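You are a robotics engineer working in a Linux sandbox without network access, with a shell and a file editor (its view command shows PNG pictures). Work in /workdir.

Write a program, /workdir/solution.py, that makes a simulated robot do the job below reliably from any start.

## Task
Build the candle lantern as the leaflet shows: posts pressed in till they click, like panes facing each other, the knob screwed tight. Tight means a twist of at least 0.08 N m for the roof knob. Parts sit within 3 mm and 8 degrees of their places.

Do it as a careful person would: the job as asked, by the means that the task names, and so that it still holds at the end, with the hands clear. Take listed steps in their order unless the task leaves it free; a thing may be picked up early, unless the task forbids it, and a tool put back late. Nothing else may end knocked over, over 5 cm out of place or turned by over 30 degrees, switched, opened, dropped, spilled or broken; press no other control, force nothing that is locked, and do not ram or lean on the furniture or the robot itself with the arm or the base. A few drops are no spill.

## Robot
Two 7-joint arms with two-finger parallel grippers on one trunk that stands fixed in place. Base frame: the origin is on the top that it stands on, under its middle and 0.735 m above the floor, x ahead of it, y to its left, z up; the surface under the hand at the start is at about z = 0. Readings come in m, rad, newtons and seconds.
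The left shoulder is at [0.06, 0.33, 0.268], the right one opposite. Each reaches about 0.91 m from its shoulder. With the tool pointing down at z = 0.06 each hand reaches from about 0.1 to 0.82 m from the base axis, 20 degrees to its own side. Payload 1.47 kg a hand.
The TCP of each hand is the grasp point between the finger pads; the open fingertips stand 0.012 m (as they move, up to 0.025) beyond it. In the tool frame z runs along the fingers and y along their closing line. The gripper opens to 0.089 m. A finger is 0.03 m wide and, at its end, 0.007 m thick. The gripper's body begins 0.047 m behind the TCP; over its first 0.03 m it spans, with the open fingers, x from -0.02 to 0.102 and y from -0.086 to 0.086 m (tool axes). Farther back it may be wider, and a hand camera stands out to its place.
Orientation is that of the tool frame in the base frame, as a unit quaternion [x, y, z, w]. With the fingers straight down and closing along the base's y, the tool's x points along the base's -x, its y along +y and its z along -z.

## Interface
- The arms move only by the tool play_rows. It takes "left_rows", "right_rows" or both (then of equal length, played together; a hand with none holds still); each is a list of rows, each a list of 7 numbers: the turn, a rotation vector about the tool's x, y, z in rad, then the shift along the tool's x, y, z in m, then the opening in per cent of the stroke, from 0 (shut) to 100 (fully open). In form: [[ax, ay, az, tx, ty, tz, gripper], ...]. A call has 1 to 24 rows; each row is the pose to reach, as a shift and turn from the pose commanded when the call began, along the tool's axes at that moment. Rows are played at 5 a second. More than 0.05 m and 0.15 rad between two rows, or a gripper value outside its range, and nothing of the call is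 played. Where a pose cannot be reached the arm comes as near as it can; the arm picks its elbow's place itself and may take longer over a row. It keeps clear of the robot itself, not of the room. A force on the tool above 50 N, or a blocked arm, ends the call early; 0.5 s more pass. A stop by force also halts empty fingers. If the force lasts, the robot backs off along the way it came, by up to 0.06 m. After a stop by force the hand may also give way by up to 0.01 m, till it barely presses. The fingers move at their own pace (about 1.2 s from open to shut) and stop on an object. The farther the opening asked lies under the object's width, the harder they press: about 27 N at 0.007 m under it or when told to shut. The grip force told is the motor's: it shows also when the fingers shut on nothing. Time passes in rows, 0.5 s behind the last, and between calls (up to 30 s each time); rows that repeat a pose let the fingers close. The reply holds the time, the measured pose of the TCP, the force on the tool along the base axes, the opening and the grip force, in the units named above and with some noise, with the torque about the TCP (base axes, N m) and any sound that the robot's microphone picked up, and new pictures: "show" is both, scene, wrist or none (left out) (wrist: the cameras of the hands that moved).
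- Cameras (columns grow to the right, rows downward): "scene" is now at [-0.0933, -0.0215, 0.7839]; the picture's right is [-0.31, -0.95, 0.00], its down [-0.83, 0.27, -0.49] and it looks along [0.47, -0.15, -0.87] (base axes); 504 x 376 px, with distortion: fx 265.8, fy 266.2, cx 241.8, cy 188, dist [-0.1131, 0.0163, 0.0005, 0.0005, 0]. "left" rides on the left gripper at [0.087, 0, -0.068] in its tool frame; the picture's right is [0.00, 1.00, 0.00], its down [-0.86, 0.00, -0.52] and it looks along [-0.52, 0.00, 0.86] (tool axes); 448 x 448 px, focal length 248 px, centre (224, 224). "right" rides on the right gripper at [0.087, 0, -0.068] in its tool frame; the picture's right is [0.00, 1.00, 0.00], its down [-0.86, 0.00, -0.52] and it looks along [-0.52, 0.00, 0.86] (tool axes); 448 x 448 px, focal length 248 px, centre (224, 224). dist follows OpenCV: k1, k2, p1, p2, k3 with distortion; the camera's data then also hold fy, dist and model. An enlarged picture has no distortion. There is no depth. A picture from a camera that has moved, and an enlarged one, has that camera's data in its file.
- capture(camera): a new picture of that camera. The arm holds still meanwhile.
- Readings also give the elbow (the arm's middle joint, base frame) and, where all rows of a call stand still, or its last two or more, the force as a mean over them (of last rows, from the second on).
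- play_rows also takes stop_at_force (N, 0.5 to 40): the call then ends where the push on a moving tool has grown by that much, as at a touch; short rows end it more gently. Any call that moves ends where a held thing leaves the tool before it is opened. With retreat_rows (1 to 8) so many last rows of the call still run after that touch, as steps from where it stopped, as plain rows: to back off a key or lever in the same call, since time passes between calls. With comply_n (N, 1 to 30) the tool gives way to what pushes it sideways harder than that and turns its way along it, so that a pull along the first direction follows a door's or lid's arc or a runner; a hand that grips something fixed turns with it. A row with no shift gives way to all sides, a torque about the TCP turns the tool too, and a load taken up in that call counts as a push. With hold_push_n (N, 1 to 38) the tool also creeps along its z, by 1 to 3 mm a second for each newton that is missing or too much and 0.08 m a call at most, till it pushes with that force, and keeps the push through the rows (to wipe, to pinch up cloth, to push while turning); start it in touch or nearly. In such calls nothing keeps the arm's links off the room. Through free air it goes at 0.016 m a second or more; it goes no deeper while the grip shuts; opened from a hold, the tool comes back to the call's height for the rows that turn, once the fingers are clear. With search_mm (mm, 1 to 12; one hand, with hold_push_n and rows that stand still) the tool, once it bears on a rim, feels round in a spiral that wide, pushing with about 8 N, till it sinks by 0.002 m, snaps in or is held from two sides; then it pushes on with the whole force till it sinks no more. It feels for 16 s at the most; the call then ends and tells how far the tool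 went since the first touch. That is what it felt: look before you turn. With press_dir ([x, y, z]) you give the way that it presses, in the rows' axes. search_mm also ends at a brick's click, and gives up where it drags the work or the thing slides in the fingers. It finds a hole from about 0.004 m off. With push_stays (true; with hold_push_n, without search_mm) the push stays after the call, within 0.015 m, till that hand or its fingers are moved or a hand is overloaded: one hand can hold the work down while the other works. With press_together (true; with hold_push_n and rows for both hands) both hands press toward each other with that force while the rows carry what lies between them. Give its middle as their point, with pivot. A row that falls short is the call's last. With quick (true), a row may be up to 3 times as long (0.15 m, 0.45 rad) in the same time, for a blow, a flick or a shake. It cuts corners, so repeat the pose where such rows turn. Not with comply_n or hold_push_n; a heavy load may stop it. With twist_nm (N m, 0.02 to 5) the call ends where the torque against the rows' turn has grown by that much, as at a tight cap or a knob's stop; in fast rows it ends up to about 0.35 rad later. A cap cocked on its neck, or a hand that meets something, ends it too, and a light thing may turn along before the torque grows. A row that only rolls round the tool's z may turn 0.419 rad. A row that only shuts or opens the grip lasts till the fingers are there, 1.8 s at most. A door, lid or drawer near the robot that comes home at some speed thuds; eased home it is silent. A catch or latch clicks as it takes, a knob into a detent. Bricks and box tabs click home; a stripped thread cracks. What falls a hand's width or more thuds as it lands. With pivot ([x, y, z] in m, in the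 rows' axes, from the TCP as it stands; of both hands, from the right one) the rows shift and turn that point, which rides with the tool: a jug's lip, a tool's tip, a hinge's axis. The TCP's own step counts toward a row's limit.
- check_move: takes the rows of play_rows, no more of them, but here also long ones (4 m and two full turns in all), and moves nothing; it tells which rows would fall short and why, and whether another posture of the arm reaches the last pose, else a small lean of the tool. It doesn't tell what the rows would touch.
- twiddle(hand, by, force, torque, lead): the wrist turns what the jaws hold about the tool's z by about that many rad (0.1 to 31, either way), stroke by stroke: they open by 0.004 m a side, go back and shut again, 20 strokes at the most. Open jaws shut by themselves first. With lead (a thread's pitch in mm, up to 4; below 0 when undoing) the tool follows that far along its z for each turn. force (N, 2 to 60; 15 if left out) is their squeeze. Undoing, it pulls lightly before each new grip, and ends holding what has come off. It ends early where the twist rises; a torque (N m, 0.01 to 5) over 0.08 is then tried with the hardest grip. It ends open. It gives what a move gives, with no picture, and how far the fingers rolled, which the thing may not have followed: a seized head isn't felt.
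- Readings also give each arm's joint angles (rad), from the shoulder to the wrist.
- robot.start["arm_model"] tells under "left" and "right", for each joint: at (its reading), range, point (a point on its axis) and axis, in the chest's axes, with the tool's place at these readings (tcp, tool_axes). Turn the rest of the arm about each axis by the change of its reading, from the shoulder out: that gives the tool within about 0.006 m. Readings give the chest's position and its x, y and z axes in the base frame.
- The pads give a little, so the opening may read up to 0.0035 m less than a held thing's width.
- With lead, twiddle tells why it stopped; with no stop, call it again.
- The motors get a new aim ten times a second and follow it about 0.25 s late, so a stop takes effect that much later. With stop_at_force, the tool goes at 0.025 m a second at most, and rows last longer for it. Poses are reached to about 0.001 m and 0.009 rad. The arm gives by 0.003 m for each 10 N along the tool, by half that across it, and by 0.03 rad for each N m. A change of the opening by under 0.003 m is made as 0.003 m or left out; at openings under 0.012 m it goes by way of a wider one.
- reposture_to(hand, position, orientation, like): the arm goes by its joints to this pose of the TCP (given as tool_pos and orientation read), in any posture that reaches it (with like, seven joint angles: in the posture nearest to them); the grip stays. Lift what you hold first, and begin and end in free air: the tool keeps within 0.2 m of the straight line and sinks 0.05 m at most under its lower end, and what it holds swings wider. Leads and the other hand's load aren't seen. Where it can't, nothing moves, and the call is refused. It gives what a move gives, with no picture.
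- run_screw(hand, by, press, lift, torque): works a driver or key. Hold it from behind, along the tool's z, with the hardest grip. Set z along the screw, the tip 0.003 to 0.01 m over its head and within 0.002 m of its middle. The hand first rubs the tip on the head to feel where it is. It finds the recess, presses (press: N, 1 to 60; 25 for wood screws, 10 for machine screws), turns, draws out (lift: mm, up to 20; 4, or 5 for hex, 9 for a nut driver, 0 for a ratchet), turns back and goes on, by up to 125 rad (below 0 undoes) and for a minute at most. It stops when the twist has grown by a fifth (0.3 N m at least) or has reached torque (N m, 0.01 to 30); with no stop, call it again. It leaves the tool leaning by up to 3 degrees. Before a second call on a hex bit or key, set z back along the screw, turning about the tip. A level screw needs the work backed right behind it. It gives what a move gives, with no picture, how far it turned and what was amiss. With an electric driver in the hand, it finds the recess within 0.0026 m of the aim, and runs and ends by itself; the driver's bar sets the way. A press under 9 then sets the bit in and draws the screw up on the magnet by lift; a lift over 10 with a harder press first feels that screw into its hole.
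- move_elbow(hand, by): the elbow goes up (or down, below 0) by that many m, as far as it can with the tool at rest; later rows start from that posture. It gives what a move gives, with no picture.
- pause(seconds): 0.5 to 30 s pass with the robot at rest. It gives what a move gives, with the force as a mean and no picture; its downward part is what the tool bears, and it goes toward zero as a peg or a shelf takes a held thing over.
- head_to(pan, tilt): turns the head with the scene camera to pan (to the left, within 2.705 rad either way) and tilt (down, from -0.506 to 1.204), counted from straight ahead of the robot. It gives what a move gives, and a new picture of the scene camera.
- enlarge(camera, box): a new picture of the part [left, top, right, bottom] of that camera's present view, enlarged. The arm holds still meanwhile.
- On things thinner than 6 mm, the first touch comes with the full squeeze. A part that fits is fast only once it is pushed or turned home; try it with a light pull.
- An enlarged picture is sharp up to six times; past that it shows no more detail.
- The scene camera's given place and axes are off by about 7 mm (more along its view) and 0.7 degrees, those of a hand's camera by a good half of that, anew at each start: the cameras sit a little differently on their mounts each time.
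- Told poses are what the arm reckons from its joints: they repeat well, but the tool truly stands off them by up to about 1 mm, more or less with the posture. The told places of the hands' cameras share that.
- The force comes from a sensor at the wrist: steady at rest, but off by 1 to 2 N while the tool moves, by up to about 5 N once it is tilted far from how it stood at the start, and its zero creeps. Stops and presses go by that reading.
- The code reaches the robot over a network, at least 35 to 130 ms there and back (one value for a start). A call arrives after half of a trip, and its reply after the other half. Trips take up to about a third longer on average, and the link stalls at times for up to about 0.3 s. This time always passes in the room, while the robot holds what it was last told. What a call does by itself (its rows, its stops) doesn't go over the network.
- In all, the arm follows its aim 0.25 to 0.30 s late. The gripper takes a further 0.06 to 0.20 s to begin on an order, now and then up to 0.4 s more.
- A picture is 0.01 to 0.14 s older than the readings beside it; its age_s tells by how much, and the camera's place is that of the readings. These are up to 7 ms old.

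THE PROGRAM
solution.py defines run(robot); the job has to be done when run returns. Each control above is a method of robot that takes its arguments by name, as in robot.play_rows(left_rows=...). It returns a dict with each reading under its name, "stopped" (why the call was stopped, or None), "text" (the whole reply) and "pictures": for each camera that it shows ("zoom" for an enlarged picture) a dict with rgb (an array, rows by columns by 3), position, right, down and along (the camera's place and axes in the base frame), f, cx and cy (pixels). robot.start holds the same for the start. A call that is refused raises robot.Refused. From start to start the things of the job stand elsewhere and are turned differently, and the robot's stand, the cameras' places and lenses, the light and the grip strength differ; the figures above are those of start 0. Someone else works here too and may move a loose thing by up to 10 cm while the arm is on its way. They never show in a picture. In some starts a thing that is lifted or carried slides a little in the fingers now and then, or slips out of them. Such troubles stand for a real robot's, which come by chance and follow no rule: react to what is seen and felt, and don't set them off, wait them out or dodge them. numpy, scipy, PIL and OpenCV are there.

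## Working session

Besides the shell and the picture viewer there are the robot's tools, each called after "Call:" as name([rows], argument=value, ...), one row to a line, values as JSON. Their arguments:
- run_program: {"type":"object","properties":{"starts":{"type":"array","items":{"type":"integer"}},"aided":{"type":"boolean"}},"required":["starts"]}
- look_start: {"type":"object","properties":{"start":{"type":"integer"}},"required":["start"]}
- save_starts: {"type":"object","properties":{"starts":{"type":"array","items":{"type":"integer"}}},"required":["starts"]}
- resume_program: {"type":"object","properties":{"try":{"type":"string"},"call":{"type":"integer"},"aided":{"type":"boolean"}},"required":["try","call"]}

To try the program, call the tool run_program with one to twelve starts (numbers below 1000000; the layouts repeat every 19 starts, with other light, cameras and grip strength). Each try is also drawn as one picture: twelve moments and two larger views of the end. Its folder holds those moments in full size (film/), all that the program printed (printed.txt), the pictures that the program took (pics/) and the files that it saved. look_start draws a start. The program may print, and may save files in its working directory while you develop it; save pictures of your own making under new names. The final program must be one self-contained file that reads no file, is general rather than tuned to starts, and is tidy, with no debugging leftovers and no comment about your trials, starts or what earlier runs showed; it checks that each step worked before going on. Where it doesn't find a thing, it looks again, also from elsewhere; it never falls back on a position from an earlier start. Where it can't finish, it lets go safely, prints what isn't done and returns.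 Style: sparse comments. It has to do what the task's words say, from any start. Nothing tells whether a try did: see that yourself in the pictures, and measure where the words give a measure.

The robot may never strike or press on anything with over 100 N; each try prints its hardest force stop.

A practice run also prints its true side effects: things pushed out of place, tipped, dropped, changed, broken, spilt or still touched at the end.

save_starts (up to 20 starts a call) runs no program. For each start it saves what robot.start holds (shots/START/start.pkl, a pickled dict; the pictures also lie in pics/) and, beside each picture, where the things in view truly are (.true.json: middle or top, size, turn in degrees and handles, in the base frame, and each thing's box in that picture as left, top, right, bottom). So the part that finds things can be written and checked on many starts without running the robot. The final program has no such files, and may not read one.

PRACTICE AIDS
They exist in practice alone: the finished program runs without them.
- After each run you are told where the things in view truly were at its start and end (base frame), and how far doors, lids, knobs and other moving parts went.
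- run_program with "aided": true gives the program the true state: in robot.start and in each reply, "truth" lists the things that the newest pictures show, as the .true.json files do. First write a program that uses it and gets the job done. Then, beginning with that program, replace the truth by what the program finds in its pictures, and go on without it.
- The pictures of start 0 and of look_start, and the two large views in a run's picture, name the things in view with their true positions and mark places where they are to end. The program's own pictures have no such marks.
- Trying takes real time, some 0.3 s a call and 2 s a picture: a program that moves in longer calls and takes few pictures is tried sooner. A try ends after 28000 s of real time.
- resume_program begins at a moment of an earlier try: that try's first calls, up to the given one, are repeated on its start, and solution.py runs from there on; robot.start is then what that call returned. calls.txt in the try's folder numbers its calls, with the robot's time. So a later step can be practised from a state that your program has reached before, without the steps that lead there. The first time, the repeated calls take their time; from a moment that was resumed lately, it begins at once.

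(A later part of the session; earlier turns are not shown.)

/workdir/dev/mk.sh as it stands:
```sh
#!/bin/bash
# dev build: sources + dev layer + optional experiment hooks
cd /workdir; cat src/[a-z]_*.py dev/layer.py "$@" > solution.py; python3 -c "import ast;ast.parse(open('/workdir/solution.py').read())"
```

```bash
cd /workdir && cp dev/final_045.py solution.py; cat src/b_parts.py src/f_kinds.py src/g_scene.py
```

```text
# The kit, in mm; each part's origin is the middle of its underside.
PITCH = 42
BASE_TOP, RING_TOP = 20, 25
TENON, SHOULDER, POST_TOP = 12, 112, 120
PANE_HALF, PANE_TOP = 37, 99
CANDLE_RADIUS, CANDLE_TOP = 19.1, 17
ROOF_PLATE, CHIMNEY_FOOT, CHIMNEY_TOP, STUD_TOP = 8, 24, 42, 52
KNOB_RADIUS, KNOB_NECK, KNOB_TOP = 14, 15.4, 31
UPRIGHT, LYING, ON_EDGE = spin(), spin(x=QUARTER), spin(y=QUARTER)

BASE = Shape(
    [block((-60, 60), (-60, 60), (0, BASE_TOP), "brown")],
    [e for i, j in CORNERS for e in marking(square(6.8, BASE_TOP, (i * PITCH, j * PITCH)))]
    + marking(circle(23, RING_TOP, sides=48)) + marking(circle(20.3, RING_TOP, sides=48)),
    spacing=3 * MM, rests=[(UPRIGHT, QUARTER, 6)])
POST = Shape(
    [Solid(square(4, 0) + square(5, 1) + square(5, TENON), "brown"),
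     lathe(((3, SHOULDER), (3, POST_TOP - 2.5), (1.5, POST_TOP)), "yellow", 16),
     block((-4.6, 4.6), (-4.6, 4.6), (TENON, SHOULDER), "brown")]
    + [Solid(square(3.45, TENON, at) + square(3.45, SHOULDER - 2.5, at) + square(2.3, SHOULDER, at), "brown")
       for at in 5.55 * np.array(CORNERS)],
    spacing=3 * MM, rests=[(UPRIGHT, QUARTER, 1), (LYING, 2 * np.pi, 25)],
    bulk=[block((-9, 9), (-9, 9), (TENON, SHOULDER), "brown"), block((-5, 5), (-5, 5), (0, TENON), "brown"),
          block((-2.5, 2.5), (-2.5, 2.5), (SHOULDER, POST_TOP), "yellow")], telltale="yellow",
    twins=[end @ move for end in (pose(), pose(UP * (TENON + SHOULDER) * MM) @ spin(x=np.pi))
           for move in (pose(), spin(z=30 * DEG), spin(z=-30 * DEG), *pose(np.r_[np.eye(3), -np.eye(3)] * 8 * MM))])
PANE_MISTAKES = [(0, 0, 0, 0, QUARTER, 0), *np.kron([[1], [-1]], np.diag([8 * MM, 8 * MM, 8 * MM, 0.25, 0.5, 0.25]))]
ORANGE_PANE, WHITE_PANE = (
    Shape([block((-PANE_HALF, PANE_HALF), (-1.5, 1.5), (0, PANE_TOP), colour)], spacing=7 * MM, least=7,
          rests=[(UPRIGHT, np.pi, 10), (LYING, np.pi, 6), (ON_EDGE, np.pi, 10)],
          twins=[nudged(pose(), np.array(step), UP * PANE_TOP / 2 * MM) for step in PANE_MISTAKES])
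    for colour in ("yellow", "white"))
CANDLE = Shape([lathe(((CANDLE_RADIUS, 0.8), (CANDLE_RADIUS, CANDLE_TOP)), sides=48)],
               marking(circle(CANDLE_RADIUS - 0.9, CANDLE_TOP, sides=48)), rests=[(UPRIGHT, 0, 1)],
               bulk=[lathe(((CANDLE_RADIUS, 0), (CANDLE_RADIUS, CANDLE_TOP - 0.1)), sides=16),
                     lathe(((CANDLE_RADIUS - 1, CANDLE_TOP - 0.2), (CANDLE_RADIUS - 1, CANDLE_TOP)), "red", 16)])
ROOF = Shape(
    [block((-60, 60), (-60, 60), (0, ROOF_PLATE), "brown"),
     Solid(square(36, ROOF_PLATE) + square(15, CHIMNEY_FOOT), "yellow"),
     lathe(((14, CHIMNEY_FOOT), (14, CHIMNEY_TOP)), "yellow"),
     lathe(((3, CHIMNEY_TOP), (3, STUD_TOP)), "yellow", 16)],
    [e for i, j in CORNERS for e in marking(circle(3.85, ROOF_PLATE, (i * PITCH, j * PITCH), 12))],
    spacing=3 * MM, rests=[(UPRIGHT, QUARTER, 6)], glints=["white"])
KNOB = Shape([lathe(((9, 0), (9, KNOB_NECK)), "brown"),
              lathe(((KNOB_RADIUS, KNOB_NECK), (KNOB_RADIUS, 25.4), (12.2, 27.5), (9, 29.3), (4.5, 30.6),
                     (1, KNOB_TOP)), "brown")],
             rests=[(UPRIGHT, 0, 1), (LYING, 2 * np.pi, 8), (spin(x=150 * DEG), 2 * np.pi, 4)])
POST_SEATS = [pose(MM * np.array([i * PITCH, j * PITCH, BASE_TOP - TENON])) for i, j in CORNERS]
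PANE_SEATS = [flat(MM * (PITCH * compass(a) + BASE_TOP * UP), a + QUARTER) for a in circuit(4)]
FRAME = Shape(BASE.solids + [Solid(carry(seat, s.points)) for seat in POST_SEATS for s in POST.solids[1:]],
              spacing=4 * MM)

# What stands around it.
BOARD_TOP = 9
BOARD = Shape([block((-370, 370), (-150, 150), (0, BOARD_TOP), "green")], spacing=10 * MM, rests=[(UPRIGHT, np.pi, 24)])
LEAFLET = Shape(
    [Solid([MM * np.array([x, y + dy, z + dz]) for x in (-210, 210) for y, z in ((-96.5, 5), (51, 264))
            for dy, dz in ((0, 0), (1.8, -0.9))], "paper"),
     Solid([MM * np.array([x, y, z]) for x in (-210, 210) for y, z in ((-96, 0), (52, 261), (96.5, 0))])],
    spacing=10 * MM, rests=[(UPRIGHT, 2 * np.pi, 24)])
CLEATS = Shape([block((-72, 72), (-40, 40), (0, 12), "wood"), block((-40, 40), (-72, 72), (0, 12), "wood")])
RACK = Shape([block((-31, 31), (-19, 19), (0, 14), "wood")])
STAND = Shape([block((-30, 30), (y - 4, y + 4), (0, 18), "wood") for y in (-7, 7)])


# The gripper, in its tool frame.
STROKE = 0.0887


def tip_reach(width):
    """How far the fingertips stand beyond the TCP at this opening."""
    return np.sqrt(0.055 ** 2 - (0.0355 - (STROKE - width) / 2) ** 2) - 0.030


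@functools.lru_cache(None)
def gripper_shape(millimetres):
    y, z = millimetres / 2, tip_reach(millimetres * MM) / MM
    solids = [Solid(square((22, 50), -47) + square((32, 54), -100) + square((38, 48), -155))]
    fittings = [block((-60, -30), (-30, 30), (-125, -81)), block((72, 112), (-20, 20), (-102, -60)),
                Solid(square((10, 10), -90, (88, 0)) + square((10, 10), -135, (36, 0)))]
    for s in (1, -1):
        solids += [block((-15, 15), (s * (y + 1), s * (y + 7)), (z - 50, z)),
                   block((-15, 15), (s * (y + 1), s * (y + 13)), (z - 50, z - 10)),
                   Solid(square((17, 8), z - 42, (0, s * (y + 9))) + square((17, 10), z - 62, (0, s * (y + 12)))
                         + square((10, 6), -39 - y * y / 70, (0, s * (46.5 + 0.8 * y)))
                         + square((10, 6), -88, (0, s * 44)))]
    return Shape(solids, spacing=5 * MM, bulk=solids + fittings)


def gripper(width):
    return gripper_shape(int(round(np.clip(width, 0, STROKE) / MM)))


# ---------------------------------------------------------------- how each part is taken and where it goes

class Grasps(NamedTuple):
    """Tool poses in a part's frame, with their costs and the part's width between the jaws."""
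    tools: np.ndarray
    costs: np.ndarray
    width: float
    squeeze: float


def grasps(width, heights, spins, depths, leans=(0,), squeeze=7, asides=(0,)):
    """Fingers down the part's axis, spun about it, then leaned about a point `depth` beyond the TCP."""
    tools, costs = zip(*[
        (pose((aside * MM, 0, height * MM)) @ spin(z=angle) @ spin(y=np.pi + lean) @ pose(-UP * depth * MM),
         2 * abs(lean) + 0.05 * (depth - depths[0] + abs(aside)) + 0.01 * abs(height - heights[0]))
        for height, angle, depth, lean, aside in itertools.product(heights, spins, depths, leans, asides)])
    return Grasps(np.array(tools), np.array(costs), width * MM, squeeze * MM)


def shallow(shape, family):
    """Those of the grasps that leave the shape clear of the gripper's body."""
    clear = carry(inverse(family.tools), shape.points)[..., 2].min(-1) > -40 * MM
    return family._replace(tools=family.tools[clear], costs=family.costs[clear])


def both_ways(*angles):
    return [sign * angle for angle in angles for sign in (1, -1)]


def pane_edges(face):
    """Frames on a pane's edges, with x outward and z out of its face toward y (1) or out of the other (-1)."""
    middle = pose(UP * PANE_TOP / 2 * MM) @ spin(x=-face * QUARTER)
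    return [middle @ spin(z=angle) @ pose((half * MM, 0, 0))
            for angle, half in zip(circuit(4), (PANE_HALF, PANE_TOP / 2) * 2)]


def shoves(edge, width=16 * MM):
    """Fingertips set behind an edge, upright or leaning over the pane."""
    tools, costs = zip(*[
        (edge @ pose(MM * np.array([3.5 + 3 * np.tan(lean), aside, 0.5])) @ spin(y=-lean)
         @ pose((15 * MM, 0, tip_reach(width))) @ spin(z=roll) @ spin(y=np.pi), lean + 0.1 * abs(aside))
        for aside in (0, -8, 8) for lean in (0.05, 0.3, 0.6, 0.85, 1.05) for roll in circuit(4 if lean < 0.7 else 2)])
    return Grasps(np.array(tools), np.array(costs), width, 0)


def end_to_end(length, depths, cant):
    """Grasps that close along a round part's axis, or `cant` off it."""
    middle = pose(UP * length * MM / 2)
    tools, costs = zip(*[(middle @ spin(z=angle) @ spin(x=QUARTER) @ spin(x=off) @ spin(z=roll)
                          @ pose((aside * MM, 0, -depth * MM)), 0.05 * (depth - depths[0] + abs(aside)))
                         for angle in circuit(24) for off in (0, -cant, cant) for roll in circuit(2)
                         for depth in depths for aside in (0, -6, 6)])
    return Grasps(np.array(tools), np.array(costs), length * MM, 7 * MM)


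class Kind(NamedTuple):
    seats: list         # its places, in the frame of what bears it
    turns: int          # headings in which it fits a seat
    guide: Shape        # what pictures show of the seat's surroundings
    entry: float        # height over the seat at which it begins to go in
    sunk: float         # height under which it surely is in
    upright: Grasps     # grasps to fit it with
    fallen: Grasps      # grasps to stand it up with, or to offer it to the other hand
    fastening: str = ""
    spare: tuple = ()   # further grasps that only serve to move it


CANDLE_KIND = Kind([pose(UP * BASE_TOP * MM)], 24, BASE, (RING_TOP - BASE_TOP) * MM, 3 * MM,
                   grasps(2 * CANDLE_RADIUS, [12], circuit(24), [19], squeeze=4),
                   grasps(2 * CANDLE_RADIUS, [10], circuit(24), [22, 25], both_ways(0.3, 0.6), squeeze=4))
POST_KIND = Kind(POST_SEATS, 4, BASE, TENON * MM, 6 * MM,
                 grasps(18, [POST_TOP - 57], circuit(4), [12]),
                 grasps(18, [90, 65], circuit(4), [18, 21, 24, 27], both_ways(0.5, 0.8, 1.05, 1.3, QUARTER)),
                 "press",
                 (grasps(18, [40, 25, 103], circuit(4), [18, 21, 24], both_ways(1.05, 1.3, QUARTER, 1.85, 2.1)),))
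PANE_KIND = Kind(PANE_SEATS, 2, FRAME, (SHOULDER - TENON) * MM, 25 * MM,
                 grasps(3, [PANE_TOP - 30, PANE_TOP - 14], circuit(2), [12], [0, *both_ways(0.15, 0.3, 0.45, 0.6)],
                        asides=(0, -14, 14)),
                 grasps(2 * PANE_HALF, [45, 30, 60, 18, 70, 80, 9], both_ways(QUARTER),
                        tip_reach(2 * PANE_HALF * MM) / MM - np.array([10, 6, 3, 0]), both_ways(QUARTER), squeeze=5))
PANE_CORNERS = grasps(3, [PANE_TOP - 14], circuit(2), [12], [0, *both_ways(0.15, 0.3, 0.45)], asides=both_ways(28, 36))
PANE_ON_EDGE = shallow(WHITE_PANE, grasps(3, [40, 50, 25, 13, 3], circuit(2), [12],
                                          [*both_ways(1.2, 1.4, QUARTER, 1.9, 2.3, 2.7), np.pi],
                                          asides=(0, *both_ways(12, 24, 34))))
ROOF_KIND = Kind([pose(UP * (BASE_TOP - TENON + SHOULDER) * MM)], 4, FRAME, (POST_TOP - SHOULDER) * MM, 4 * MM,
                 grasps(28, [33], circuit(24), [20]),
                 grasps(28, [35], circuit(24), [22], both_ways(0.3, 0.6)))
KNOB_KIND = Kind([pose(UP * CHIMNEY_TOP * MM)], 24, ROOF, (STUD_TOP - CHIMNEY_TOP) * MM, 8.3 * MM,
                 grasps(2 * KNOB_RADIUS, [20], circuit(24), [16]),
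                 grasps(2 * KNOB_RADIUS, [20], circuit(24), [15, 19, 23], both_ways(0.3, 0.55, 0.8, 1.05, 1.4)),
                 "screw", (end_to_end(KNOB_TOP, [16, 19], 0.3),
                           grasps(2 * KNOB_RADIUS, [17], circuit(36), [20, 23], both_ways(2.1, 2.3, 2.5))))


class Part(Thing):
    def __init__(self, name, shape, kind, host):
        super().__init__(name, shape)
        self.kind, self.host = kind, host
        self.seat = None
        self.attempts, self.troubles = 0, 0
        self.tried, self.barred = [], []  # tool poses: all that were chosen, and those with something in the way
        self.fastened = not kind.fastening


# ---------------------------------------------------------------- the scene

class Scene:
    """What is known of the things on the table."""

    def __init__(self, hands):
        self.table = Thing("table", TABLE, pose())
        self.board, self.leaflet, self.base = Thing("board", BOARD), Thing("leaflet", LEAFLET), Thing("base", BASE)
        self.candle = Part("candle", CANDLE, CANDLE_KIND, self.base)
        self.posts = [Part("post", POST, POST_KIND, self.base) for _ in POST_SEATS]
        self.panes = [Part(name, shape, PANE_KIND, self.base)
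                      for name, shape in (("orange pane", ORANGE_PANE), ("white pane", WHITE_PANE)) for _ in range(2)]
        self.roof = Part("roof", ROOF, ROOF_KIND, self.base)
        self.knob = Part("knob", KNOB, KNOB_KIND, self.roof)
        self.parts = [self.candle, *self.posts, *self.panes, self.roof, self.knob]
        self.giver = Thing("hand that offers a pane", None)
        self.fixtures = [self.giver, Thing("mast", MAST, pose())]
        self.fixtures += [Thing("arm", ARM_FOOT, pose(hand.chain.shoulder * [1, 1, 0])) for hand in hands]

    def obstacles(self, *without):
        things = [self.table, self.board, self.leaflet, self.base, *self.parts, *self.fixtures]
        return [thing for thing in things if thing.pose is not None and thing not in without]

    def sights(self, *without):
        """The shapes that can hide something in a picture, with their poses."""
        return [(thing.shape, thing.pose) for thing in self.obstacles(self.table, self.board, *without)
                if not thing.lost]

    def note_holders(self):
        """Adds the cleats, the rack and the stands, which are where the parts in them stand."""
        holders = [(CLEATS, self.base.pose, yaw_of(self.base.pose))]
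        holders += [(RACK, post.pose, yaw_of(self.board.pose)) for post in self.posts if not post.lost]
        holders += [(STAND, pane.pose, yaw_of(pane.pose)) for pane in self.panes if not pane.lost]
        for shape, place, yaw in holders:
            if tilt_of(place) < 10 * DEG:
                self.fixtures.append(Thing("holder", shape, flat([*place[:2, 3], BOARD_TOP * MM], yaw)))

    def move_host(self, host, place):
        host.pose = place
        for part in self.parts:
            if part.host is host and part.seat is not None:
                self.move_host(part, place @ part.seat)

    def free_seats(self, part):
        """The poses in its host's frame that are open to the part."""
        seats = part.kind.seats
        for other in self.parts:
            if other.kind is part.kind and other.seat is not None:
                seats = [seat for seat in seats if norm((seat - other.seat)[:3, 3]) > MM]
                if part in self.panes:
                    alike = other.shape is part.shape
                    seats = [seat for seat in seats if (norm((seat + other.seat)[:2, 3]) < MM) == alike]
        return np.array([seat @ spin(z=angle) for seat in seats for angle in circuit(part.kind.turns)])

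    def seat_poses(self, part):
        return [] if part.host.lost else list(part.host.pose @ self.free_seats(part)[::part.kind.turns])

    def seat_under(self, part, begun=False):
        """The free seat that the part is in (or has at least begun to enter), or None."""
        seats = self.free_seats(part)
        here = inverse(part.host.pose) @ part.pose
        point = np.zeros(3) if begun else part.shape.middle
        off = carry(here, point) - carry(seats, point)
        off[:, 2] -= np.clip(off[:, 2], 0, begun * (part.kind.entry - 3 * MM))
        turned = norm(step_to(seats, here)[:, 3:]) if part.kind.turns < 24 else np.full(len(seats), tilt_of(here))
        k = np.argmin(norm(off) + 0.02 * turned)
        debug('   seat', part.name, begun, 'off %s turned %.1f' % (np.round(off[k] / MM, 1), turned[k] / DEG))
        return seats[k] if norm(off[k]) < 2.5 * MM and turned[k] < (10 if begun else 6) * DEG else None

    def free_spots(self, part):
        """Clear places near the base, best on the board."""
        spots = np.array([(x, y, 0) for x in np.arange(0.19, 0.6, 0.025) for y in np.arange(-0.3, 0.3, 0.025)])
        spots[:, 2] = self.ground(spots)
        room = np.min([thing.shape.distance(carry(inverse(thing.pose), spots + 5 * MM * UP))
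                       for thing in self.obstacles(part, self.table, self.board)], axis=0)
        room = np.minimum(room, np.abs(self.off_board(spots))) - part.shape.radius
        merit = np.minimum(room, 0.07) - 0.1 * norm(spots - self.base.middle) + 0.03 * (spots[:, 2] > 0)
        merit[room < 0.015] = -np.inf
        chosen = []
        while len(chosen) < 4 and np.isfinite(merit.max()):
            chosen.append(spots[merit.argmax()])
            merit[norm(spots - chosen[-1]) < 0.1] = -np.inf
        return chosen

    def off_board(self, points):
        return (np.abs(carry(inverse(self.board.pose), points)[..., :2]) - BOARD.points.max(0)[:2]).max(-1)

    def ground(self, points):
        return np.zeros(points.shape[:-1]) if self.board.lost else BOARD_TOP * MM * (self.off_board(points) < 0)

    def settled(self, thing, poses, slack=0.0):
        """The poses lifted or lowered till they are no more than `slack` above the board or the table."""
        points = carry(poses, thing.shape.skin)
        room = (points[..., 2] - (0 if thing in (self.board, self.leaflet) else self.ground(points))).min(-1)
        return raised(poses, np.clip(room, 0, slack) - room)

    def hope(self, thing, poses):
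        """Below 1 where a close look has missed the thing before."""
        middles = carry(poses, thing.shape.middle)
        return 0.3 ** sum(norm(middles - spot) < 0.04 for spot in thing.vacant)

    def guesses(self, thing, evidence, area, slack):
        """A few unlike poses within the area that the colours suggest, on the board and off it."""
        shape = thing.shape
        stride = np.clip(np.ptp(shape.points[:, 0]) / 6, 5 * MM, 30 * MM)
        xs, ys = (np.arange(low, high + MM, stride) for low, high in area.T)
        grid = np.array(list(itertools.product(xs, ys, np.arange(0, slack + MM, 0.02))))
        for level in np.unique(self.ground(grid)):
            spots, poses = grid[self.ground(grid) == level] + level * UP, []
            for rest in shape.rests:
                origin = -carry(rest, shape.middle) * [1, 1, 0] - UP * carry(rest, shape.points)[:, 2].min()
                tried = shifted(rest, spots + origin)
                poses += list(tried[np.argsort(-evidence.promise(tried, 13))[:60]])
            poses = np.array(poses)
            gains, middles = evidence.promise(poses) * self.hope(thing, poses), carry(poses, shape.middle)
            least = max(0, gains.max() / 2)
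            for _ in range(8 if thing is self.knob else 4):
                k = gains.argmax()
                if gains[k] <= least:
                    break
                yield poses[k]
                alike = poses[:, :3, 2] @ poses[k, :3, 2] > 0.6
                gains[alike & (norm(middles - middles[k]) < 0.7 * shape.radius)] = 0

    def credit(self, thing, T, views):
        """Below 1 for a pose that is mostly hidden; 0 for one inside another thing."""
        shape, others = thing.shape, self.sights(thing)
        inner = carry(T, shape.middle + 0.6 * (shape.skin - shape.middle))
        if any((other.distance(carry(inverse(place), inner)) < -MM).mean() > 0.4 for other, place in others
               if other not in (CLEATS, RACK, STAND, LEAFLET)):
            return 0
        seen, whole = (sum(len(visible_edges(view, shape, T, view.camera, hiding)) for view in views)
                       for hiding in (others, ()))
        return min(1, 2 * seen / max(whole, 1))

    def find(self, thing, views, area=WORK_AREA, slack=0.0, hints=(), least_support=0.15):
        """Looks for the thing in the views; returns whether it is there."""
        shape, others = thing.shape, self.sights(thing)
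        evidence = Evidence(views, shape, others)
        loose = thing in self.parts
        reach = np.clip(shape.radius / 5, 4 * MM, 20 * MM)
        spreads = [(reach, reach, 0, 0, 0, 0.2)] + [(reach, reach, 3 * MM, 0.2, 0.2, 0.2)] * loose
        doubt = [max(2, shape.radius / MM / 12)] * 2 + [2 * loose, 4 * loose, 4 * loose, 4]
        guesses = [evidence.improve(T, spread, lambda poses: self.settled(thing, poses, slack))
                   for T in self.guesses(thing, evidence, area, slack) for spread in spreads]

        def judged(T):
            T, support = refine(views, shape, T, doubt, others)
            support *= self.credit(thing, T, views)
            gain, seen = np.ravel(evidence.rate(T[None]))
            debug('     find', thing.name, show(T), 'gain %.0f ratio %.2f support %.2f' % (gain * 1e6, gain / (seen + 1e-9), support), _B.setdefault('supports', {}).update({T.tobytes(): support}) or '', level=2)
            borne_out = gain >= 0.05 * seen and support > least_support
            return borne_out * support ** 2 * (gain + 0.2 * shape.radius ** 2) * self.hope(thing, T), T

        best, most, rivals = None, 0, [*hints, *guesses]
        while rivals:
            merit, T = max(map(judged, rivals), key=lambda option: option[0])
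            if merit <= 1.02 * most:
                break
            best, most, rivals = T, merit, [T @ twin for twin in shape.twins]
            debug(None, _B.update(support=_B['supports'][T.tobytes()]))
        if best is not None:
            if thing in self.panes and tilt_of(best) > 20 * DEG and hangs_down(views, best):
                best = best @ pose(PANE_TOP * MM * UP) @ spin(y=np.pi)
            thing.pose, thing.lost = self.settled(thing, best, np.inf), False
            debug('   found', thing.name, show(thing.pose), 'support %.2f' % _B['support'], versus(thing))
        sketch('find_' + thing.name, views, [(shape, best)], others)
        return best is not None
```

```bash
cd /workdir && cat src/h_plans.py; sed -n 1,110p src/a_geometry.py
```

```text
# ---------------------------------------------------------------- plans

LEAST_ROOM = 0.4 * MM
LIFT = 25 * MM
HOVER = 15 * MM
RELEASE = 12 * MM
PART_WAY = 45 * MM  # how far out of its seat a pane stays while fingers hold its corner
CHANGE_OF_HANDS = 1.0
FIT, SET_DOWN, HAND_OVER, SLIDE = "fit", "set down", "hand over", "slide"


class Way(NamedTuple):
    """Grasps and places to choose among."""
    aim: str
    hands: list
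    family: Grasps
    host: Thing
    places: list        # in the host's frame
    entry: float = 0    # how far over its place the part may first touch


class Plan(NamedTuple):
    cost: float
    aim: str
    hand: Hand
    grasp: np.ndarray   # the tool in the part's frame
    width: float
    squeeze: float
    opening: float
    run_up: float
    host: Thing
    place: np.ndarray
    entry: float


def run_up(part, grasp, width):
    """How far behind the grasp the fingertips are clear of the part."""
    nearest = carry(inverse(grasp), part.shape.points)[..., 2].min(-1)
    return np.clip(tip_reach(width) - nearest + 0.02, 0.045, 0.09)


def effort(hand, stops, widths, things):
    """What it costs to have the hand at all of the stops (stop, option, 4, 4); inf where it can't be."""
    joints, strain = zip(*[hand.chain.solve(tools) for tools in stops])
    cost = np.mean(strain, axis=0) + 0.08 * norm(joints[0] - hand.reading("joint angles"))
    for tools, angles in zip(stops, joints):
        cost += 2 * repeats(tools, hand.missed, 0.06)
        able = np.flatnonzero(np.isfinite(cost))
        if len(able):
            room = room_for_arm(hand, tools[able], angles[able], widths, things)
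            cost[able] += np.where(room > LEAST_ROOM, np.square(np.maximum(0, 1.5 - room / 0.01)), np.inf)
    return cost


def best_plan(scene, hand, part, way, margin):
    family, places = way.family, np.array(way.places)
    things, staying = scene.obstacles(part), scene.obstacles(part, scene.giver)
    opening = min(family.width + 2 * margin, STROKE - 6 * MM)
    back = run_up(part, family.tools, family.width)
    picks = part.pose @ family.tools
    lift = LIFT + SAG if scene.giver.pose is None else 0
    stops = np.array([picks, backed(picks, back / 2), backed(picks, back), raised(picks, lift)])
    downward, costs = picks[:, 2, 2] < -0.2, np.full(len(picks), np.inf)
    if downward.any():
        costs[downward] = family.costs[downward] + effort(hand, stops[:, downward], [family.width, opening], things)
    costs += 1.5 * repeats(picks, part.tried, 0.025)
    if way.aim != FIT:
        costs += np.where(repeats(picks, part.barred, 0.025), np.inf, 0)
    g, p = (index.ravel() for index in np.meshgrid(np.argsort(costs)[:100], np.arange(len(places))))
    drops = way.host.pose @ places[p] @ family.tools[g]
    usable = np.isfinite(costs[g]) & (drops[:, 2, 2] < 0.1)
    if way.aim == HAND_OVER:
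        usable &= drops[:, 1, 2] * hand.outward < -0.3
    if not usable.any():
        return None
    g, p, drops = g[usable], p[usable], drops[usable]
    joints, strain = hand.chain.solve(drops)
    rough = costs[g] + strain + 0.08 * norm(joints - hand.chain.solve(picks)[0][g])
    if part in scene.posts:
        rough -= 0.5 * norm(drops[:, :2, 3] - hand.chain.shoulder[:2])
    order = np.argsort(rough)[:np.isfinite(rough).sum()][:480]
    for first in range(0, len(order), 60):
        k = order[first:first + 60]
        stops = [drops[k], backed(drops[k], back[g[k]]), raised(drops[k], way.entry + HOVER + SAG)]
        if way.aim == SLIDE:
            stops += [nudged(drops[k], share * step_to(drops[k], picks[g[k]])) for share in (0.2, 0.4, 0.6, 0.8)]
        total = rough[k] + effort(hand, stops, [family.width, min(opening, family.width + RELEASE)], staying)
        if np.isfinite(total.min()):
            best = k[total.argmin()]
            return Plan(total.min() + CHANGE_OF_HANDS * hand.parked, way.aim, hand, family.tools[g[best]], family.width,
                        family.squeeze, opening, back[g[best]], way.host, places[p[best]], way.entry)
    return None


def first_plan(scene, part, ways):
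    for way, margin in ((way, margin) for way in ways if len(way.places) for margin in (10 * MM, 4 * MM)):
        plans = [best_plan(scene, hand, part, way, margin) for hand in way.hands]
        debug('   plans', way.aim, margin, [plan and round(float(plan.cost), 2) for plan in plans], level=2)
        if any(plans):
            return min(filter(None, plans), key=lambda plan: plan.cost)
    return None


def ways_onward(scene, hands, part, seats):
    """Ways to fit the part, then ways to get it upright."""
    kind = part.kind
    yield Way(FIT, hands, kind.upright, part.host, seats, kind.entry)
    if part in scene.panes:
        for hand in sorted(hands, key=lambda hand: norm(part.middle - hand.chain.shoulder)):
            offers = [pose((0.42, hand.outward * 0.04, 0.25)) @ spin(x=hand.outward * tilt) @ spin(z=angle)
                      for tilt, count in ((QUARTER / 2, 4), (QUARTER, 2)) for angle in circuit(count) + QUARTER]
            yield from (Way(HAND_OVER, [hand], family, scene.table, offers) for family in (PANE_ON_EDGE, kind.fallen))
        yield Way(SET_DOWN, hands, PANE_CORNERS, part.host, raised(seats, PART_WAY), kind.entry - PART_WAY)
    elif part in scene.posts:
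        yield Way(SET_DOWN, hands, kind.fallen, part.host, seats, kind.entry)
    else:
        spots = [flat(spot, angle) for spot in scene.free_spots(part) for angle in circuit(8)]
        yield Way(SET_DOWN, hands, kind.fallen, scene.table, spots)


def plan_from(place, scene, hands, part, seats):
    """The plan that there would be for the part if it lay at that place."""
    here, part.pose = part.pose, place
    plan = first_plan(scene, part, ways_onward(scene, hands, part, seats))
    part.pose = here
    return plan


def plan_removal(scene, hands, part, seats):
    """A plan to lay the part in a clear place from which there is a way onward; an upended knob goes on its side."""
    upended = part is scene.knob and tilt_of(part.pose) > 115 * DEG
    for attitudes in [[spin(x=95 * DEG) @ spin(z=roll) for roll in circuit(9)]] * int(upended) + [[part.pose]]:
        places = [scene.settled(part, flat(spot, angle) @ shifted(attitude, -carry(attitude, part.shape.middle)))
                  for spot in scene.free_spots(part) for angle in circuit(6) for attitude in attitudes]
        options = []
        for _ in range(1 if upended else 10):
            plan = first_plan(scene, part, [Way(SET_DOWN, hands, family, scene.table, places)
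                                            for family in (part.kind.upright, part.kind.fallen, *part.kind.spare)])
            if plan is None:
                break
            onward = plan if upended else plan_from(plan.place, scene, hands, part, seats)
            options += [(plan.cost + onward.cost, plan)] if onward else []
            places = [place for place in places if not np.allclose(place, plan.place)]
        if options:
            return min(options, key=lambda option: option[0])[1]
    return None


def plan_slide(scene, hands, part, seats):
    """A plan to push a lying pane by an edge to a roomier place, if possible to one where it can be taken."""
    shape, things = part.shape, scene.obstacles(part, scene.table, scene.board)
    face = np.sign(part.pose[2, 1])
    normal, options = face * part.pose[:3, 1], []
    if normal[2] < 0.7:
        return None
    levelling = np.r_[0, 0, 0, unit(np.cross(normal, UP)) * np.arccos(min(1, normal[2]))]
    start = scene.settled(part, nudged(part.pose, levelling, shape.middle))
    for edge in pane_edges(face):
        steps = np.array([[*(-far * compass(yaw_of(start @ edge) + angle / 2 + skew)), 0, 0, angle]
                          for far in (0.015, 0.03, 0.06, 0.1, 0.15) for skew in (0, -0.2, 0.2)
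                          for angle in (0, *both_ways(0.2, 0.4, 0.8)) if abs(angle) < far / 0.07])
        paths = [scene.settled(part, nudged(start, share * steps, shape.middle)) for share in np.linspace(0, 1, 9)]
        room, ends = np.array([room_for(shape, poses, things) for poses in paths]), paths[-1]
        reach = np.min([norm(carry(ends, shape.middle) - hand.chain.shoulder) for hand in hands], axis=0)
        costs = (4 * norm(steps[:, :3]) + 0.5 * np.abs(steps[:, 5]) + 2 * (room < 0).mean(0) - 25 * room[-1]
                 - 2 * unit(steps[:, :3]) @ normal + 15 * np.maximum(0, reach - 0.68))
        snagged = (room < np.minimum(np.maximum.accumulate(room) - MM / 2, MM)).any(0)
        costs[snagged | (np.max(paths, axis=0)[:, 2, 3] > start[2, 3] + MM)] = np.inf
        options += [(costs[k], room[-1, k] > 0, Way(SLIDE, hands, shoves(edge), scene.table, [ends[k]]))
                    for k in np.argsort(costs)[:20] if np.isfinite(costs[k])]
    roomiest = None
    for _, clear, way in sorted(options, key=lambda option: option[0]):
        plan = first_plan(scene, part, [way]) if clear or not roomiest else None
        if plan and clear and plan_from(plan.place, scene, hands, part, seats):
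            return plan
        roomiest = roomiest or plan
    return roomiest


def choose_plan(scene, hands, part, seats):
    detour = plan_slide if part in scene.panes else plan_removal
    plan = plan_from(part.pose, scene, hands, part, seats) or detour(scene, hands, part, seats)
    if plan is None:
        raise Trouble(f"no hand can get at the {part.name}")
    part.tried.append(part.pose @ plan.grasp)
    return plan


def vantage(scene, hand, part, distance, earlier):
    """The cost and the tool pose of a good view of the part, unlike the earlier ones."""
    ways = np.array([np.cos(tilt) * UP + np.sin(tilt) * compass(a) for tilt in (0.3, 0.55, 0.8) for a in circuit(10)])
    places, normals, _, _ = part.shape.surface(60)
    places, normals = carry(part.pose, places), normals @ part.pose[:3, :3].T
    shown = []
    for way in ways:
        eye = part.middle + distance * way
        hidden = np.any([blocked(carry(inverse(place), eye), carry(inverse(place), places), shape.bulk, -MM)
                         for shape, place in scene.sights(part)], axis=0)
        shown.append(np.maximum(0, normals @ way)[~hidden].sum())
    costs = 2.5 * (1 - np.array(shown) / max(*shown, 1e-9))
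    for view in earlier:
        costs += 12 * np.maximum(0, ways @ unit(view.camera[:3, 3] - part.middle) - 0.65)
    way, ahead, reach = (grid.ravel() for grid in np.meshgrid(range(len(ways)), circuit(8), (1, 1.3)))
    tools = hand.aimed(part.middle + (distance * reach)[:, None] * ways[way], part.middle, compass(ahead).T)
    joints, strain = hand.chain.solve(tools)
    costs = costs[way] + strain + 2 * (reach - 1) + tilt_of(tools @ spin(y=np.pi)) ** 2
    costs += 2 * repeats(tools, hand.missed, 0.12)
    costs += CHANGE_OF_HANDS if hand.parked else 0.25 * norm(joints - hand.reading("joint angles"))
    order = np.argsort(costs)[:np.isfinite(costs).sum()]
    for first in range(0, len(order), 30):
        k = order[first:first + 30]
        clear = k[room_for_arm(hand, tools[k], joints[k], [STROKE], scene.obstacles()) > 0.025]
        if len(clear):
            return costs[clear[0]], tools[clear[0]]
    return np.inf, None


"""Builds the candle lantern: candle, posts, orange panes, white panes, roof, knob."""
import functools
import itertools
from typing import NamedTuple

import cv2
import numpy as np
from scipy.spatial import ConvexHull
from scipy.spatial.transform import Rotation

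MM = 0.001
DEG = np.pi / 180
QUARTER = np.pi / 2
UP = np.array([0.0, 0.0, 1.0])
CORNERS = ((1, 1), (1, -1), (-1, 1), (-1, -1))


class Trouble(Exception):
    """A step did not go as planned."""


# ---------------------------------------------------------------- poses

def turn(vector):
    return Rotation.from_rotvec(np.array(vector, float)).as_matrix()


def rotvec(matrix):
    return Rotation.from_matrix(matrix).as_rotvec()


def pose(position=(0, 0, 0), rotation=np.eye(3)):
    T = np.zeros(np.broadcast_shapes(np.shape(position)[:-1], np.shape(rotation)[:-2]) + (4, 4))
    T[..., :3, :3], T[..., :3, 3], T[..., 3, 3] = rotation, position, 1
    return T


def spin(x=0.0, y=0.0, z=0.0):
    return pose(rotation=turn([x, y, z]))


def flat(position, yaw=0.0):
    return pose(position, turn(np.multiply.outer(yaw, UP)))


def inverse(T):
    R = np.swapaxes(T[..., :3, :3], -1, -2)
    return pose(-(R @ T[..., :3, 3:])[..., 0], R)


def carry(T, points):
    points = np.asarray(points, float)
    return points @ np.swapaxes(T[..., :3, :3], -1, -2) + (T[..., None, :3, 3] if points.ndim > 1 else T[..., :3, 3])


def shifted(T, by):
    return pose(T[..., :3, 3] + by, T[..., :3, :3])


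def raised(T, by):
    return shifted(T, np.multiply.outer(by, UP))


def backed(T, by):
    return T @ pose(np.multiply.outer(by, -UP))


def nudged(T, step, about=np.zeros(3)):
    """T shifted by step[:3] and turned by step[3:] about its own point `about`, in the outer axes."""
    R = turn(step[..., 3:]) @ T[..., :3, :3]
    return pose(carry(T, about) + step[..., :3] - R @ about, R)


def step_to(A, B):
    return np.concatenate([B[..., :3, 3] - A[..., :3, 3],
                           rotvec(B[..., :3, :3] @ np.swapaxes(A[..., :3, :3], -1, -2))], -1)


def between(A, B, stride, swing=0.1):
    step = step_to(A, B)
    count = int(max(1, np.ceil(norm(step[:3]) / stride), np.ceil(norm(step[3:]) / swing)))
    return nudged(A, np.outer(np.arange(1, count + 1) / count, step))


def repeats(poses, earlier, within):
    """For each pose, how many of the earlier ones are that near to it and turned much alike."""
    return sum(norm(step_to(T, poses) / np.repeat([within, 0.5], 3)) < 1 for T in earlier)


def yaw_of(T):
    return np.arctan2(T[1, 0] - T[0, 1], T[0, 0] + T[1, 1])


def tilt_of(T):
    return np.arccos(np.clip(T[..., 2, 2], -1, 1))


def wrap(angle, period=2 * np.pi):
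    return (angle + period / 2) % period - period / 2


def norm(v):
    return np.sqrt(np.square(v).sum(-1))


def unit(v):
    return v / np.maximum(norm(v)[..., None], 1e-12)


def compass(angle):
```

```bash
cd /workdir && dev/mk.sh && cat src/c_vision.py
```

```text
# ---------------------------------------------------------------- pictures

BOARD_GREEN = np.array([-0.34, 0.0, -0.14])
WORK_AREA = np.array([(0.02, -0.4), (0.95, 0.39)])


def ramp(value, low, high):
    return np.clip((value - low) / (high - low), 0, 1)


def colour_cast(views):
    """A camera's colour error, judged by the board's green."""
    pixels = np.log(np.concatenate([view.soft.reshape(-1, 3) for view in views]) + 4)
    hues = pixels - pixels[:, 1:2]
    green = (hues[:, 0] < -0.12) & (hues[:, 2] < 0.03) & (pixels[:, 1] > np.log(45))
    return np.median(hues[green], axis=0) - BOARD_GREEN if green.sum() > 500 else np.zeros(3)


class View:
    """A picture with its camera. `mount` and `cast` are that camera's corrections, shared by all its views."""

    def __init__(self, picture, mount, cast, covers=()):
        self.rgb = np.asarray(picture["rgb"])
        axes = np.array([picture[k] for k in ("right", "down", "along")], float).T
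        self.told = pose(picture["position"], Rotation.from_matrix(axes).as_matrix())
        self.mount, self.cast, self.covers = mount, cast, list(covers)
        self.f = float(picture["f"])
        self.centre = np.array([picture["cx"], picture["cy"]], float) - 0.5
        self.size = np.array(self.rgb.shape[1::-1])
        self.soft = cv2.GaussianBlur(self.rgb.astype(np.float32), (0, 0), 0.7)

    @property
    def camera(self):
        return self.told @ self.mount

    def colours(self):
        """For each of the kit's colours, how much each pixel is of it, from 0 to 1."""
        r, g, b = np.moveaxis(np.log(self.soft + 4) - self.cast.astype(np.float32), -1, 0)
        warm, cool, light = r - g, b - g, np.exp(g)
        green = ramp(-warm, 0.12, 0.22)
        yellow = ramp(-cool - 0.6 * np.maximum(warm - 0.35, 0), 0.42, 0.6)
        red = ramp(warm, 0.4, 0.55) * ramp(cool, -0.06, 0)
        glare = ramp(warm + 0.9 * cool, 0.05, 0.11) * ramp(warm, 0.08, 0.13) * ramp(light, 75, 95)
        brown = np.maximum(ramp(warm, 0.3, 0.4), glare) * (1 - red) * (1 - yellow)
        paper = ramp(-warm, -0.2, -0.13) * (1 - green) * (1 - glare) * ramp(light, 45, 65)
        white = paper * ramp(-cool, 0.01, 0.05) * (1 - ramp(self.soft[..., 0], 235, 248) * ramp(-cool, 0.05, 0.09) / 2)
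        either = np.maximum.reduce([yellow, red, brown]) / 2
        return dict(green=np.maximum(green, np.maximum(either, paper / 2)), paper=np.maximum(paper, either),
                    yellow=yellow, red=red, brown=brown, white=white)

    def work_area(self):
        pixels = np.moveaxis(np.mgrid[:self.size[1], :self.size[0]][::-1], 0, -1)
        rays = np.dstack([pixels - self.centre, np.full(self.size[::-1], self.f)]) @ self.camera[:3, :3].T
        ground = self.camera[:2, 3] + rays[..., :2] * self.camera[2, 3] / np.maximum(-rays[..., 2:], 1e-6)
        return ((ground > WORK_AREA[0]) & (ground < WORK_AREA[1])).all(-1)

    def pixel(self, local):
        return local[..., :2] / np.maximum(local[..., 2:], 5 * MM) * self.f + self.centre

    def project(self, points):
        return self.pixel(carry(inverse(self.camera), points))

    def contains(self, pixels, margin=0):
        return ((pixels >= margin) & (pixels <= self.size - 1 - margin)).all(-1)

    def uncovered(self, others):
        """1 where the picture shows the work area, and neither the gripper nor one of the others; else 0."""
        mask = self.work_area.astype(np.uint8)
        for shape, place in self.covers + list(others):
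            for solid in shape.solids:
                local = carry(inverse(self.camera) @ place, solid.points)
                if local[:, 2].max() > 0.03:
                    outline = cv2.convexHull(self.pixel(local).round().astype(np.int32))
                    cv2.fillConvexPoly(mask, outline, 0)
                    cv2.polylines(mask, [outline], True, 0, int(2 + self.f * 3 * MM / max(local[:, 2].mean(), 0.1)))
        mask[int(self.centre[1] + 0.6 * self.f):] = 0
        return mask


def visible_edges(view, shape, T, camera, others):
    eye = carry(inverse(T), camera[:3, 3])
    sight = unit(eye - shape.at)
    facing1, facing2 = (sight * shape.n1).sum(1) > 0, (sight * shape.n2).sum(1) > 0
    local = carry(inverse(camera) @ T, shape.at)
    index = np.flatnonzero(((facing1 != facing2) | (facing1 & shape.crease)) & (local[:, 2] > 0.02)
                           & view.contains(view.pixel(local), 3)
                           & (np.abs((sight * shape.tangent).sum(1)) < 0.985))
    index = index[~blocked(eye, shape.at[index], shape.solids, -0.05 * MM)]
    for other, place in view.covers + list(others):
        to_other = inverse(place) @ T
        points = shape.at[index] + 1.5 * MM * sight[index]
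        index = index[~blocked(carry(to_other, eye), carry(to_other, points), other.solids, 0.4 * MM)]
    return index


def edge_peaks(view, pixels, normals, reach, count=6):
    """The strongest colour steps along each normal: their offsets in pixels and strengths from 0 to 1."""
    steps = np.arange(-reach - 2, reach + 3)
    line = pixels[:, None] + steps[None, :, None] * normals[:, None]
    along = normals[:, None, ::-1] * [1, -1]
    profile = 0
    for side in (-3, -1.5, 0, 1.5, 3):
        grid = (line + side * along).astype(np.float32)
        profile = profile + cv2.remap(view.soft, grid, None, cv2.INTER_LINEAR, borderMode=cv2.BORDER_REPLICATE) / 5
    step = profile[:, 2:] - profile[:, :-2]
    light = step.mean(-1, keepdims=True)
    slope = np.sqrt(light[..., 0] ** 2 + 4 * ((step - light) ** 2).sum(-1))
    before, here, after = slope[:, :-2], slope[:, 1:-1], slope[:, 2:]
    floor = np.maximum(0.05 * (profile[:, 2:-2].mean(-1) + 12), 2.5 * np.percentile(slope, 30))
    strength = np.where((here >= before) & (here > after), here ** 2 / (here ** 2 + floor ** 2), 0)
    offset = steps[2:-2] + np.clip(0.5 * (before - after) / np.minimum(before - 2 * here + after, -1e-3), -1, 1)
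    best = np.argsort(-strength * (1 - 0.3 * np.abs(steps[2:-2]) / reach), axis=1)[:, :count]
    return np.take_along_axis(offset, best, 1), np.take_along_axis(strength, best, 1)


def fit_edges(views, shape, place, sigma, others=(), rounds=3, starts=40):
    """Finds the parameters that lay the shape's edges on the pictures' edges.

    place(x, view) gives the shape's pose and the camera's; x is 0 +- sigma beforehand.
    Returns x and the share of the edges that the pictures bear out.
    """
    sigma = np.array(sigma, float)
    size = len(sigma)
    x, support = np.zeros(size), 0.0
    random = np.random.default_rng(0)
    for spread in [1.0, 0.3, 0.1, 0.05, 0.05][:rounds]:
        rows = []
        for view in views:
            T, camera = place(x * sigma, view)
            index = visible_edges(view, shape, T, camera, others)
            if len(index) == 0:
                continue
            at, M = shape.at[index], inverse(camera) @ T
            pixels = view.pixel(carry(M, at))
            normals = unit(view.pixel(carry(M, at + 1e-4 * shape.tangent[index])) - pixels)[:, ::-1] * [1, -1]
            slopes = []
            for step in 0.01 * np.eye(size):
                T, camera = place((x + step) * sigma, view)
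                slopes.append(((view.pixel(carry(inverse(camera) @ T, at)) - pixels) * normals).sum(1) / 0.01)
            J = np.array(slopes).T
            reach = int(np.clip(2.5 * spread * np.percentile(norm(J), 80), 5, 70))
            blur = np.maximum(0.7, 0.12 * MM * view.f / carry(M, at)[:, 2])
            rows.append((J, blur, *edge_peaks(view, pixels, normals, reach)))
        if sum(len(r[0]) for r in rows) < 4:
            return x * sigma, 0.0
        J, blur, offset, strength = (np.concatenate(r).astype(np.float32) for r in zip(*rows))
        trust = min(1.0, 60 / len(J))
        steps = random.normal(size=(starts if spread > 0.2 else 6, size)) * spread
        steps[0] = 0
        pairs = (J[:, :, None] * J[:, None, :]).reshape(len(J), -1)
        for wide in (0.3, 0.2, 0.14, 0.1, 0.07, 0.04, 0.02, 0.01, 0, 0):
            width = blur + wide * spread * norm(J)
            miss = (offset - (steps.astype(np.float32) @ J.T)[..., None]) / width[:, None]
            match = strength / (1 + miss ** 2 / 2) ** 2
            nearest = match.argmax(-1)
            weight = match.max(-1) * trust / width ** 2
            target = offset[np.arange(len(J)), nearest]
            system = (weight @ pairs).reshape(-1, size, size) + np.eye(size)
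            steps = np.linalg.solve(system, ((weight * target) @ J - x)[..., None])[..., 0]
        score = match.max(-1).sum(1) * trust - ((x + steps) ** 2).sum(1) / 2
        best = score.argmax()
        x, support = x + steps[best], float(match[best].max(-1).mean())
    return x * sigma, support


def refine(views, shape, T, sigma, others=(), **options):
    """The pose near T that the pictures show; sigma is its doubt in mm and degrees."""
    doubt = np.r_[np.array(sigma[:3]) * MM, np.radians(sigma[3:])]
    x, support = fit_edges(views, shape, lambda x, view: (nudged(T, x, shape.middle), view.camera),
                           doubt + 1e-6, others, **options)
    return nudged(T, x, shape.middle), support


def calibrate(views, mount, base, others):
    """Corrects a camera's mount by views of the base from several sides; returns the base's pose and the support."""
    for doubt, starts in ((1.0, 200), (0.5, 100), (0.2, 40)):
        def moved(x):
            return nudged(base, np.r_[x[:3], 0, 0, x[3]])

        def remounted(x):
            return pose(x[4:7], turn(x[7:]))

        sigma = doubt * np.r_[[5 * MM] * 3, DEG, [6 * MM] * 3, [0.6 * DEG] * 3]
        x, support = fit_edges(views, BASE, lambda x, view: (moved(x), view.camera @ remounted(x)), sigma, others,
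                               starts=starts)
        base, mount[:] = moved(x), mount @ remounted(x)
    return base, support


def measure_hold(views, side_view, shape, tool, held, width, firm):
    """The pose of a held shape in the tool's frame. It may have slid down, and may have shifted and turned too."""
    pads, down = carry(inverse(held), (0, 0, 0.012)), -tool[2, :3]
    depth = tip_reach(width) - carry(held, shape.points)[:, 2].min()

    def hold(x, slid):
        return shifted(nudged(held, x[:6], pads), (x[6] + slid) * down)

    def place(slid, x, view):
        return tool @ hold(x, slid), view.camera @ pose((*x[7:], 0)) if view is side_view else view.camera

    best, most = held, 0.2
    for slid in np.arange(-18 * MM if shape is POST and not firm else 2 * MM, max(depth, 3 * MM), 10 * MM):
        for shift, swing, cost in (((0.7, 0.3, 0.5), (0.4, 0.7, 0.4), 0), ((3, 0.6, 2), (3, 5, 1.5), 0.1 * firm)):
            sigma = np.r_[np.multiply(shift, MM), np.radians(swing), 5 * MM, 1.5 * MM, 1.5 * MM]
            x, support = fit_edges(views + [side_view] * bool(side_view), shape, functools.partial(place, slid), sigma,
                                   starts=80)
            merit = support - cost - 0.02 * (abs(slid) > 5 * MM)
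            debug('     hold', np.round((x + slid * np.eye(9)[6]) / ([MM] * 3 + [DEG] * 3 + [MM] * 3), 2), 'support %.2f' % support, level=2)
            if merit > most:
                best, most = hold(x, slid), merit
                debug(None, _B.update(hold=(np.round((x + slid * np.eye(9)[6]) / ([MM] * 3 + [DEG] * 3 + [MM] * 3), 2), 'support %.2f %.2f' % (support, merit))))
    debug('   in hand', _B.get('part'), *_B['hold'], level=2)
    return best


def hangs_down(views, pane):
    """Whether the pose of a pane has it upside down: by the slant of its leaves if it has any, else by its tilt."""
    x, z = np.meshgrid(np.arange(-23.5, 24), np.arange(20.5, PANE_TOP - 20))
    face = carry(pane, MM * np.dstack([x, 0 * x, z]))
    slant, contrast = 0, 1e-9
    for view in views:
        up, across = np.gradient(cv2.remap(view.soft[..., 0].copy(), view.project(face).astype(np.float32), None,
                                           cv2.INTER_LINEAR))
        slant, contrast = slant + (np.sign(x) * up * across).sum(), contrast + (up ** 2 + across ** 2).sum()
    debug('   slant %.2f' % (slant / contrast))
    return slant / contrast > 0.08 * pane[2, 2]


class Evidence:
    """Rates poses of a shape by how much of its colours they cover in some views."""

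    def __init__(self, views, shape, others):
        self.views, self.shape = views, shape
        self.places, self.normals, colours, self.area = shape.surface(400)
        names, self.layer = np.unique(colours, return_inverse=True)
        self.maps = []
        for view in views:
            layers, bare = [], view.uncovered(others)
            for name in names:
                alike = [(other, place) for other, place in others if other.colours & {name, None}]
                layers.append(np.maximum(2 * view.colours[name] - 1, -1.0 * bare) * view.uncovered(alike))
            self.maps.append(np.pad(layers, ((0, 0), (1, 1), (1, 1))))

    def rate(self, poses, every=1):
        """The area that agrees less the area that doesn't, and the area seen, summed over the views."""
        places, normals, layer = self.places[::every], self.normals[::every], self.layer[::every]
        gain, seen = np.zeros((2, len(poses)))
        for view, layers in zip(self.views, self.maps):
            M = (inverse(view.camera) @ poses).astype(np.float32)
            R, at = M[:, :3, :3], M[:, :3, 3]
            x, y, z = (R[:, k] @ places.T.astype(np.float32) + at[:, k, None] for k in range(3))
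            facing = np.maximum(0, -np.einsum("nij,ni->nj", R, unit(carry(M, self.shape.middle))) @ normals.T)
            scale = view.f / np.maximum(z, 5 * MM)
            columns, rows = ((v * scale + c + 1.5).clip(0, n + 1).astype(int)
                             for v, c, n in zip((x, y), view.centre, view.size))
            value = layers[layer, rows, columns] * facing
            gain += value.sum(1)
            seen += np.abs(value).sum(1)
        return gain * self.area * every, seen * self.area * every

    def promise(self, poses, every=1):
        """A rating that forgives much, for poses that are only roughly right."""
        gain, seen = self.rate(poses, every)
        return gain + 0.45 * seen

    def improve(self, T, spread, settle):
        """Climbs from T by random steps that shrink; `settle` keeps the tried poses out of the top."""
        random = np.random.default_rng(0)
        best = T[None]
        for scale in np.geomspace(1, 0.08, 14):
            steps = random.normal(size=(120, 6)) * spread * scale * (random.random((120, 6)) < 0.6)
            tried = np.r_[best, settle(nudged(best[np.arange(120) % len(best)], steps, self.shape.middle))]
            best = tried[np.argsort(-self.rate(tried)[0])[:5]]
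        return best[0]
```

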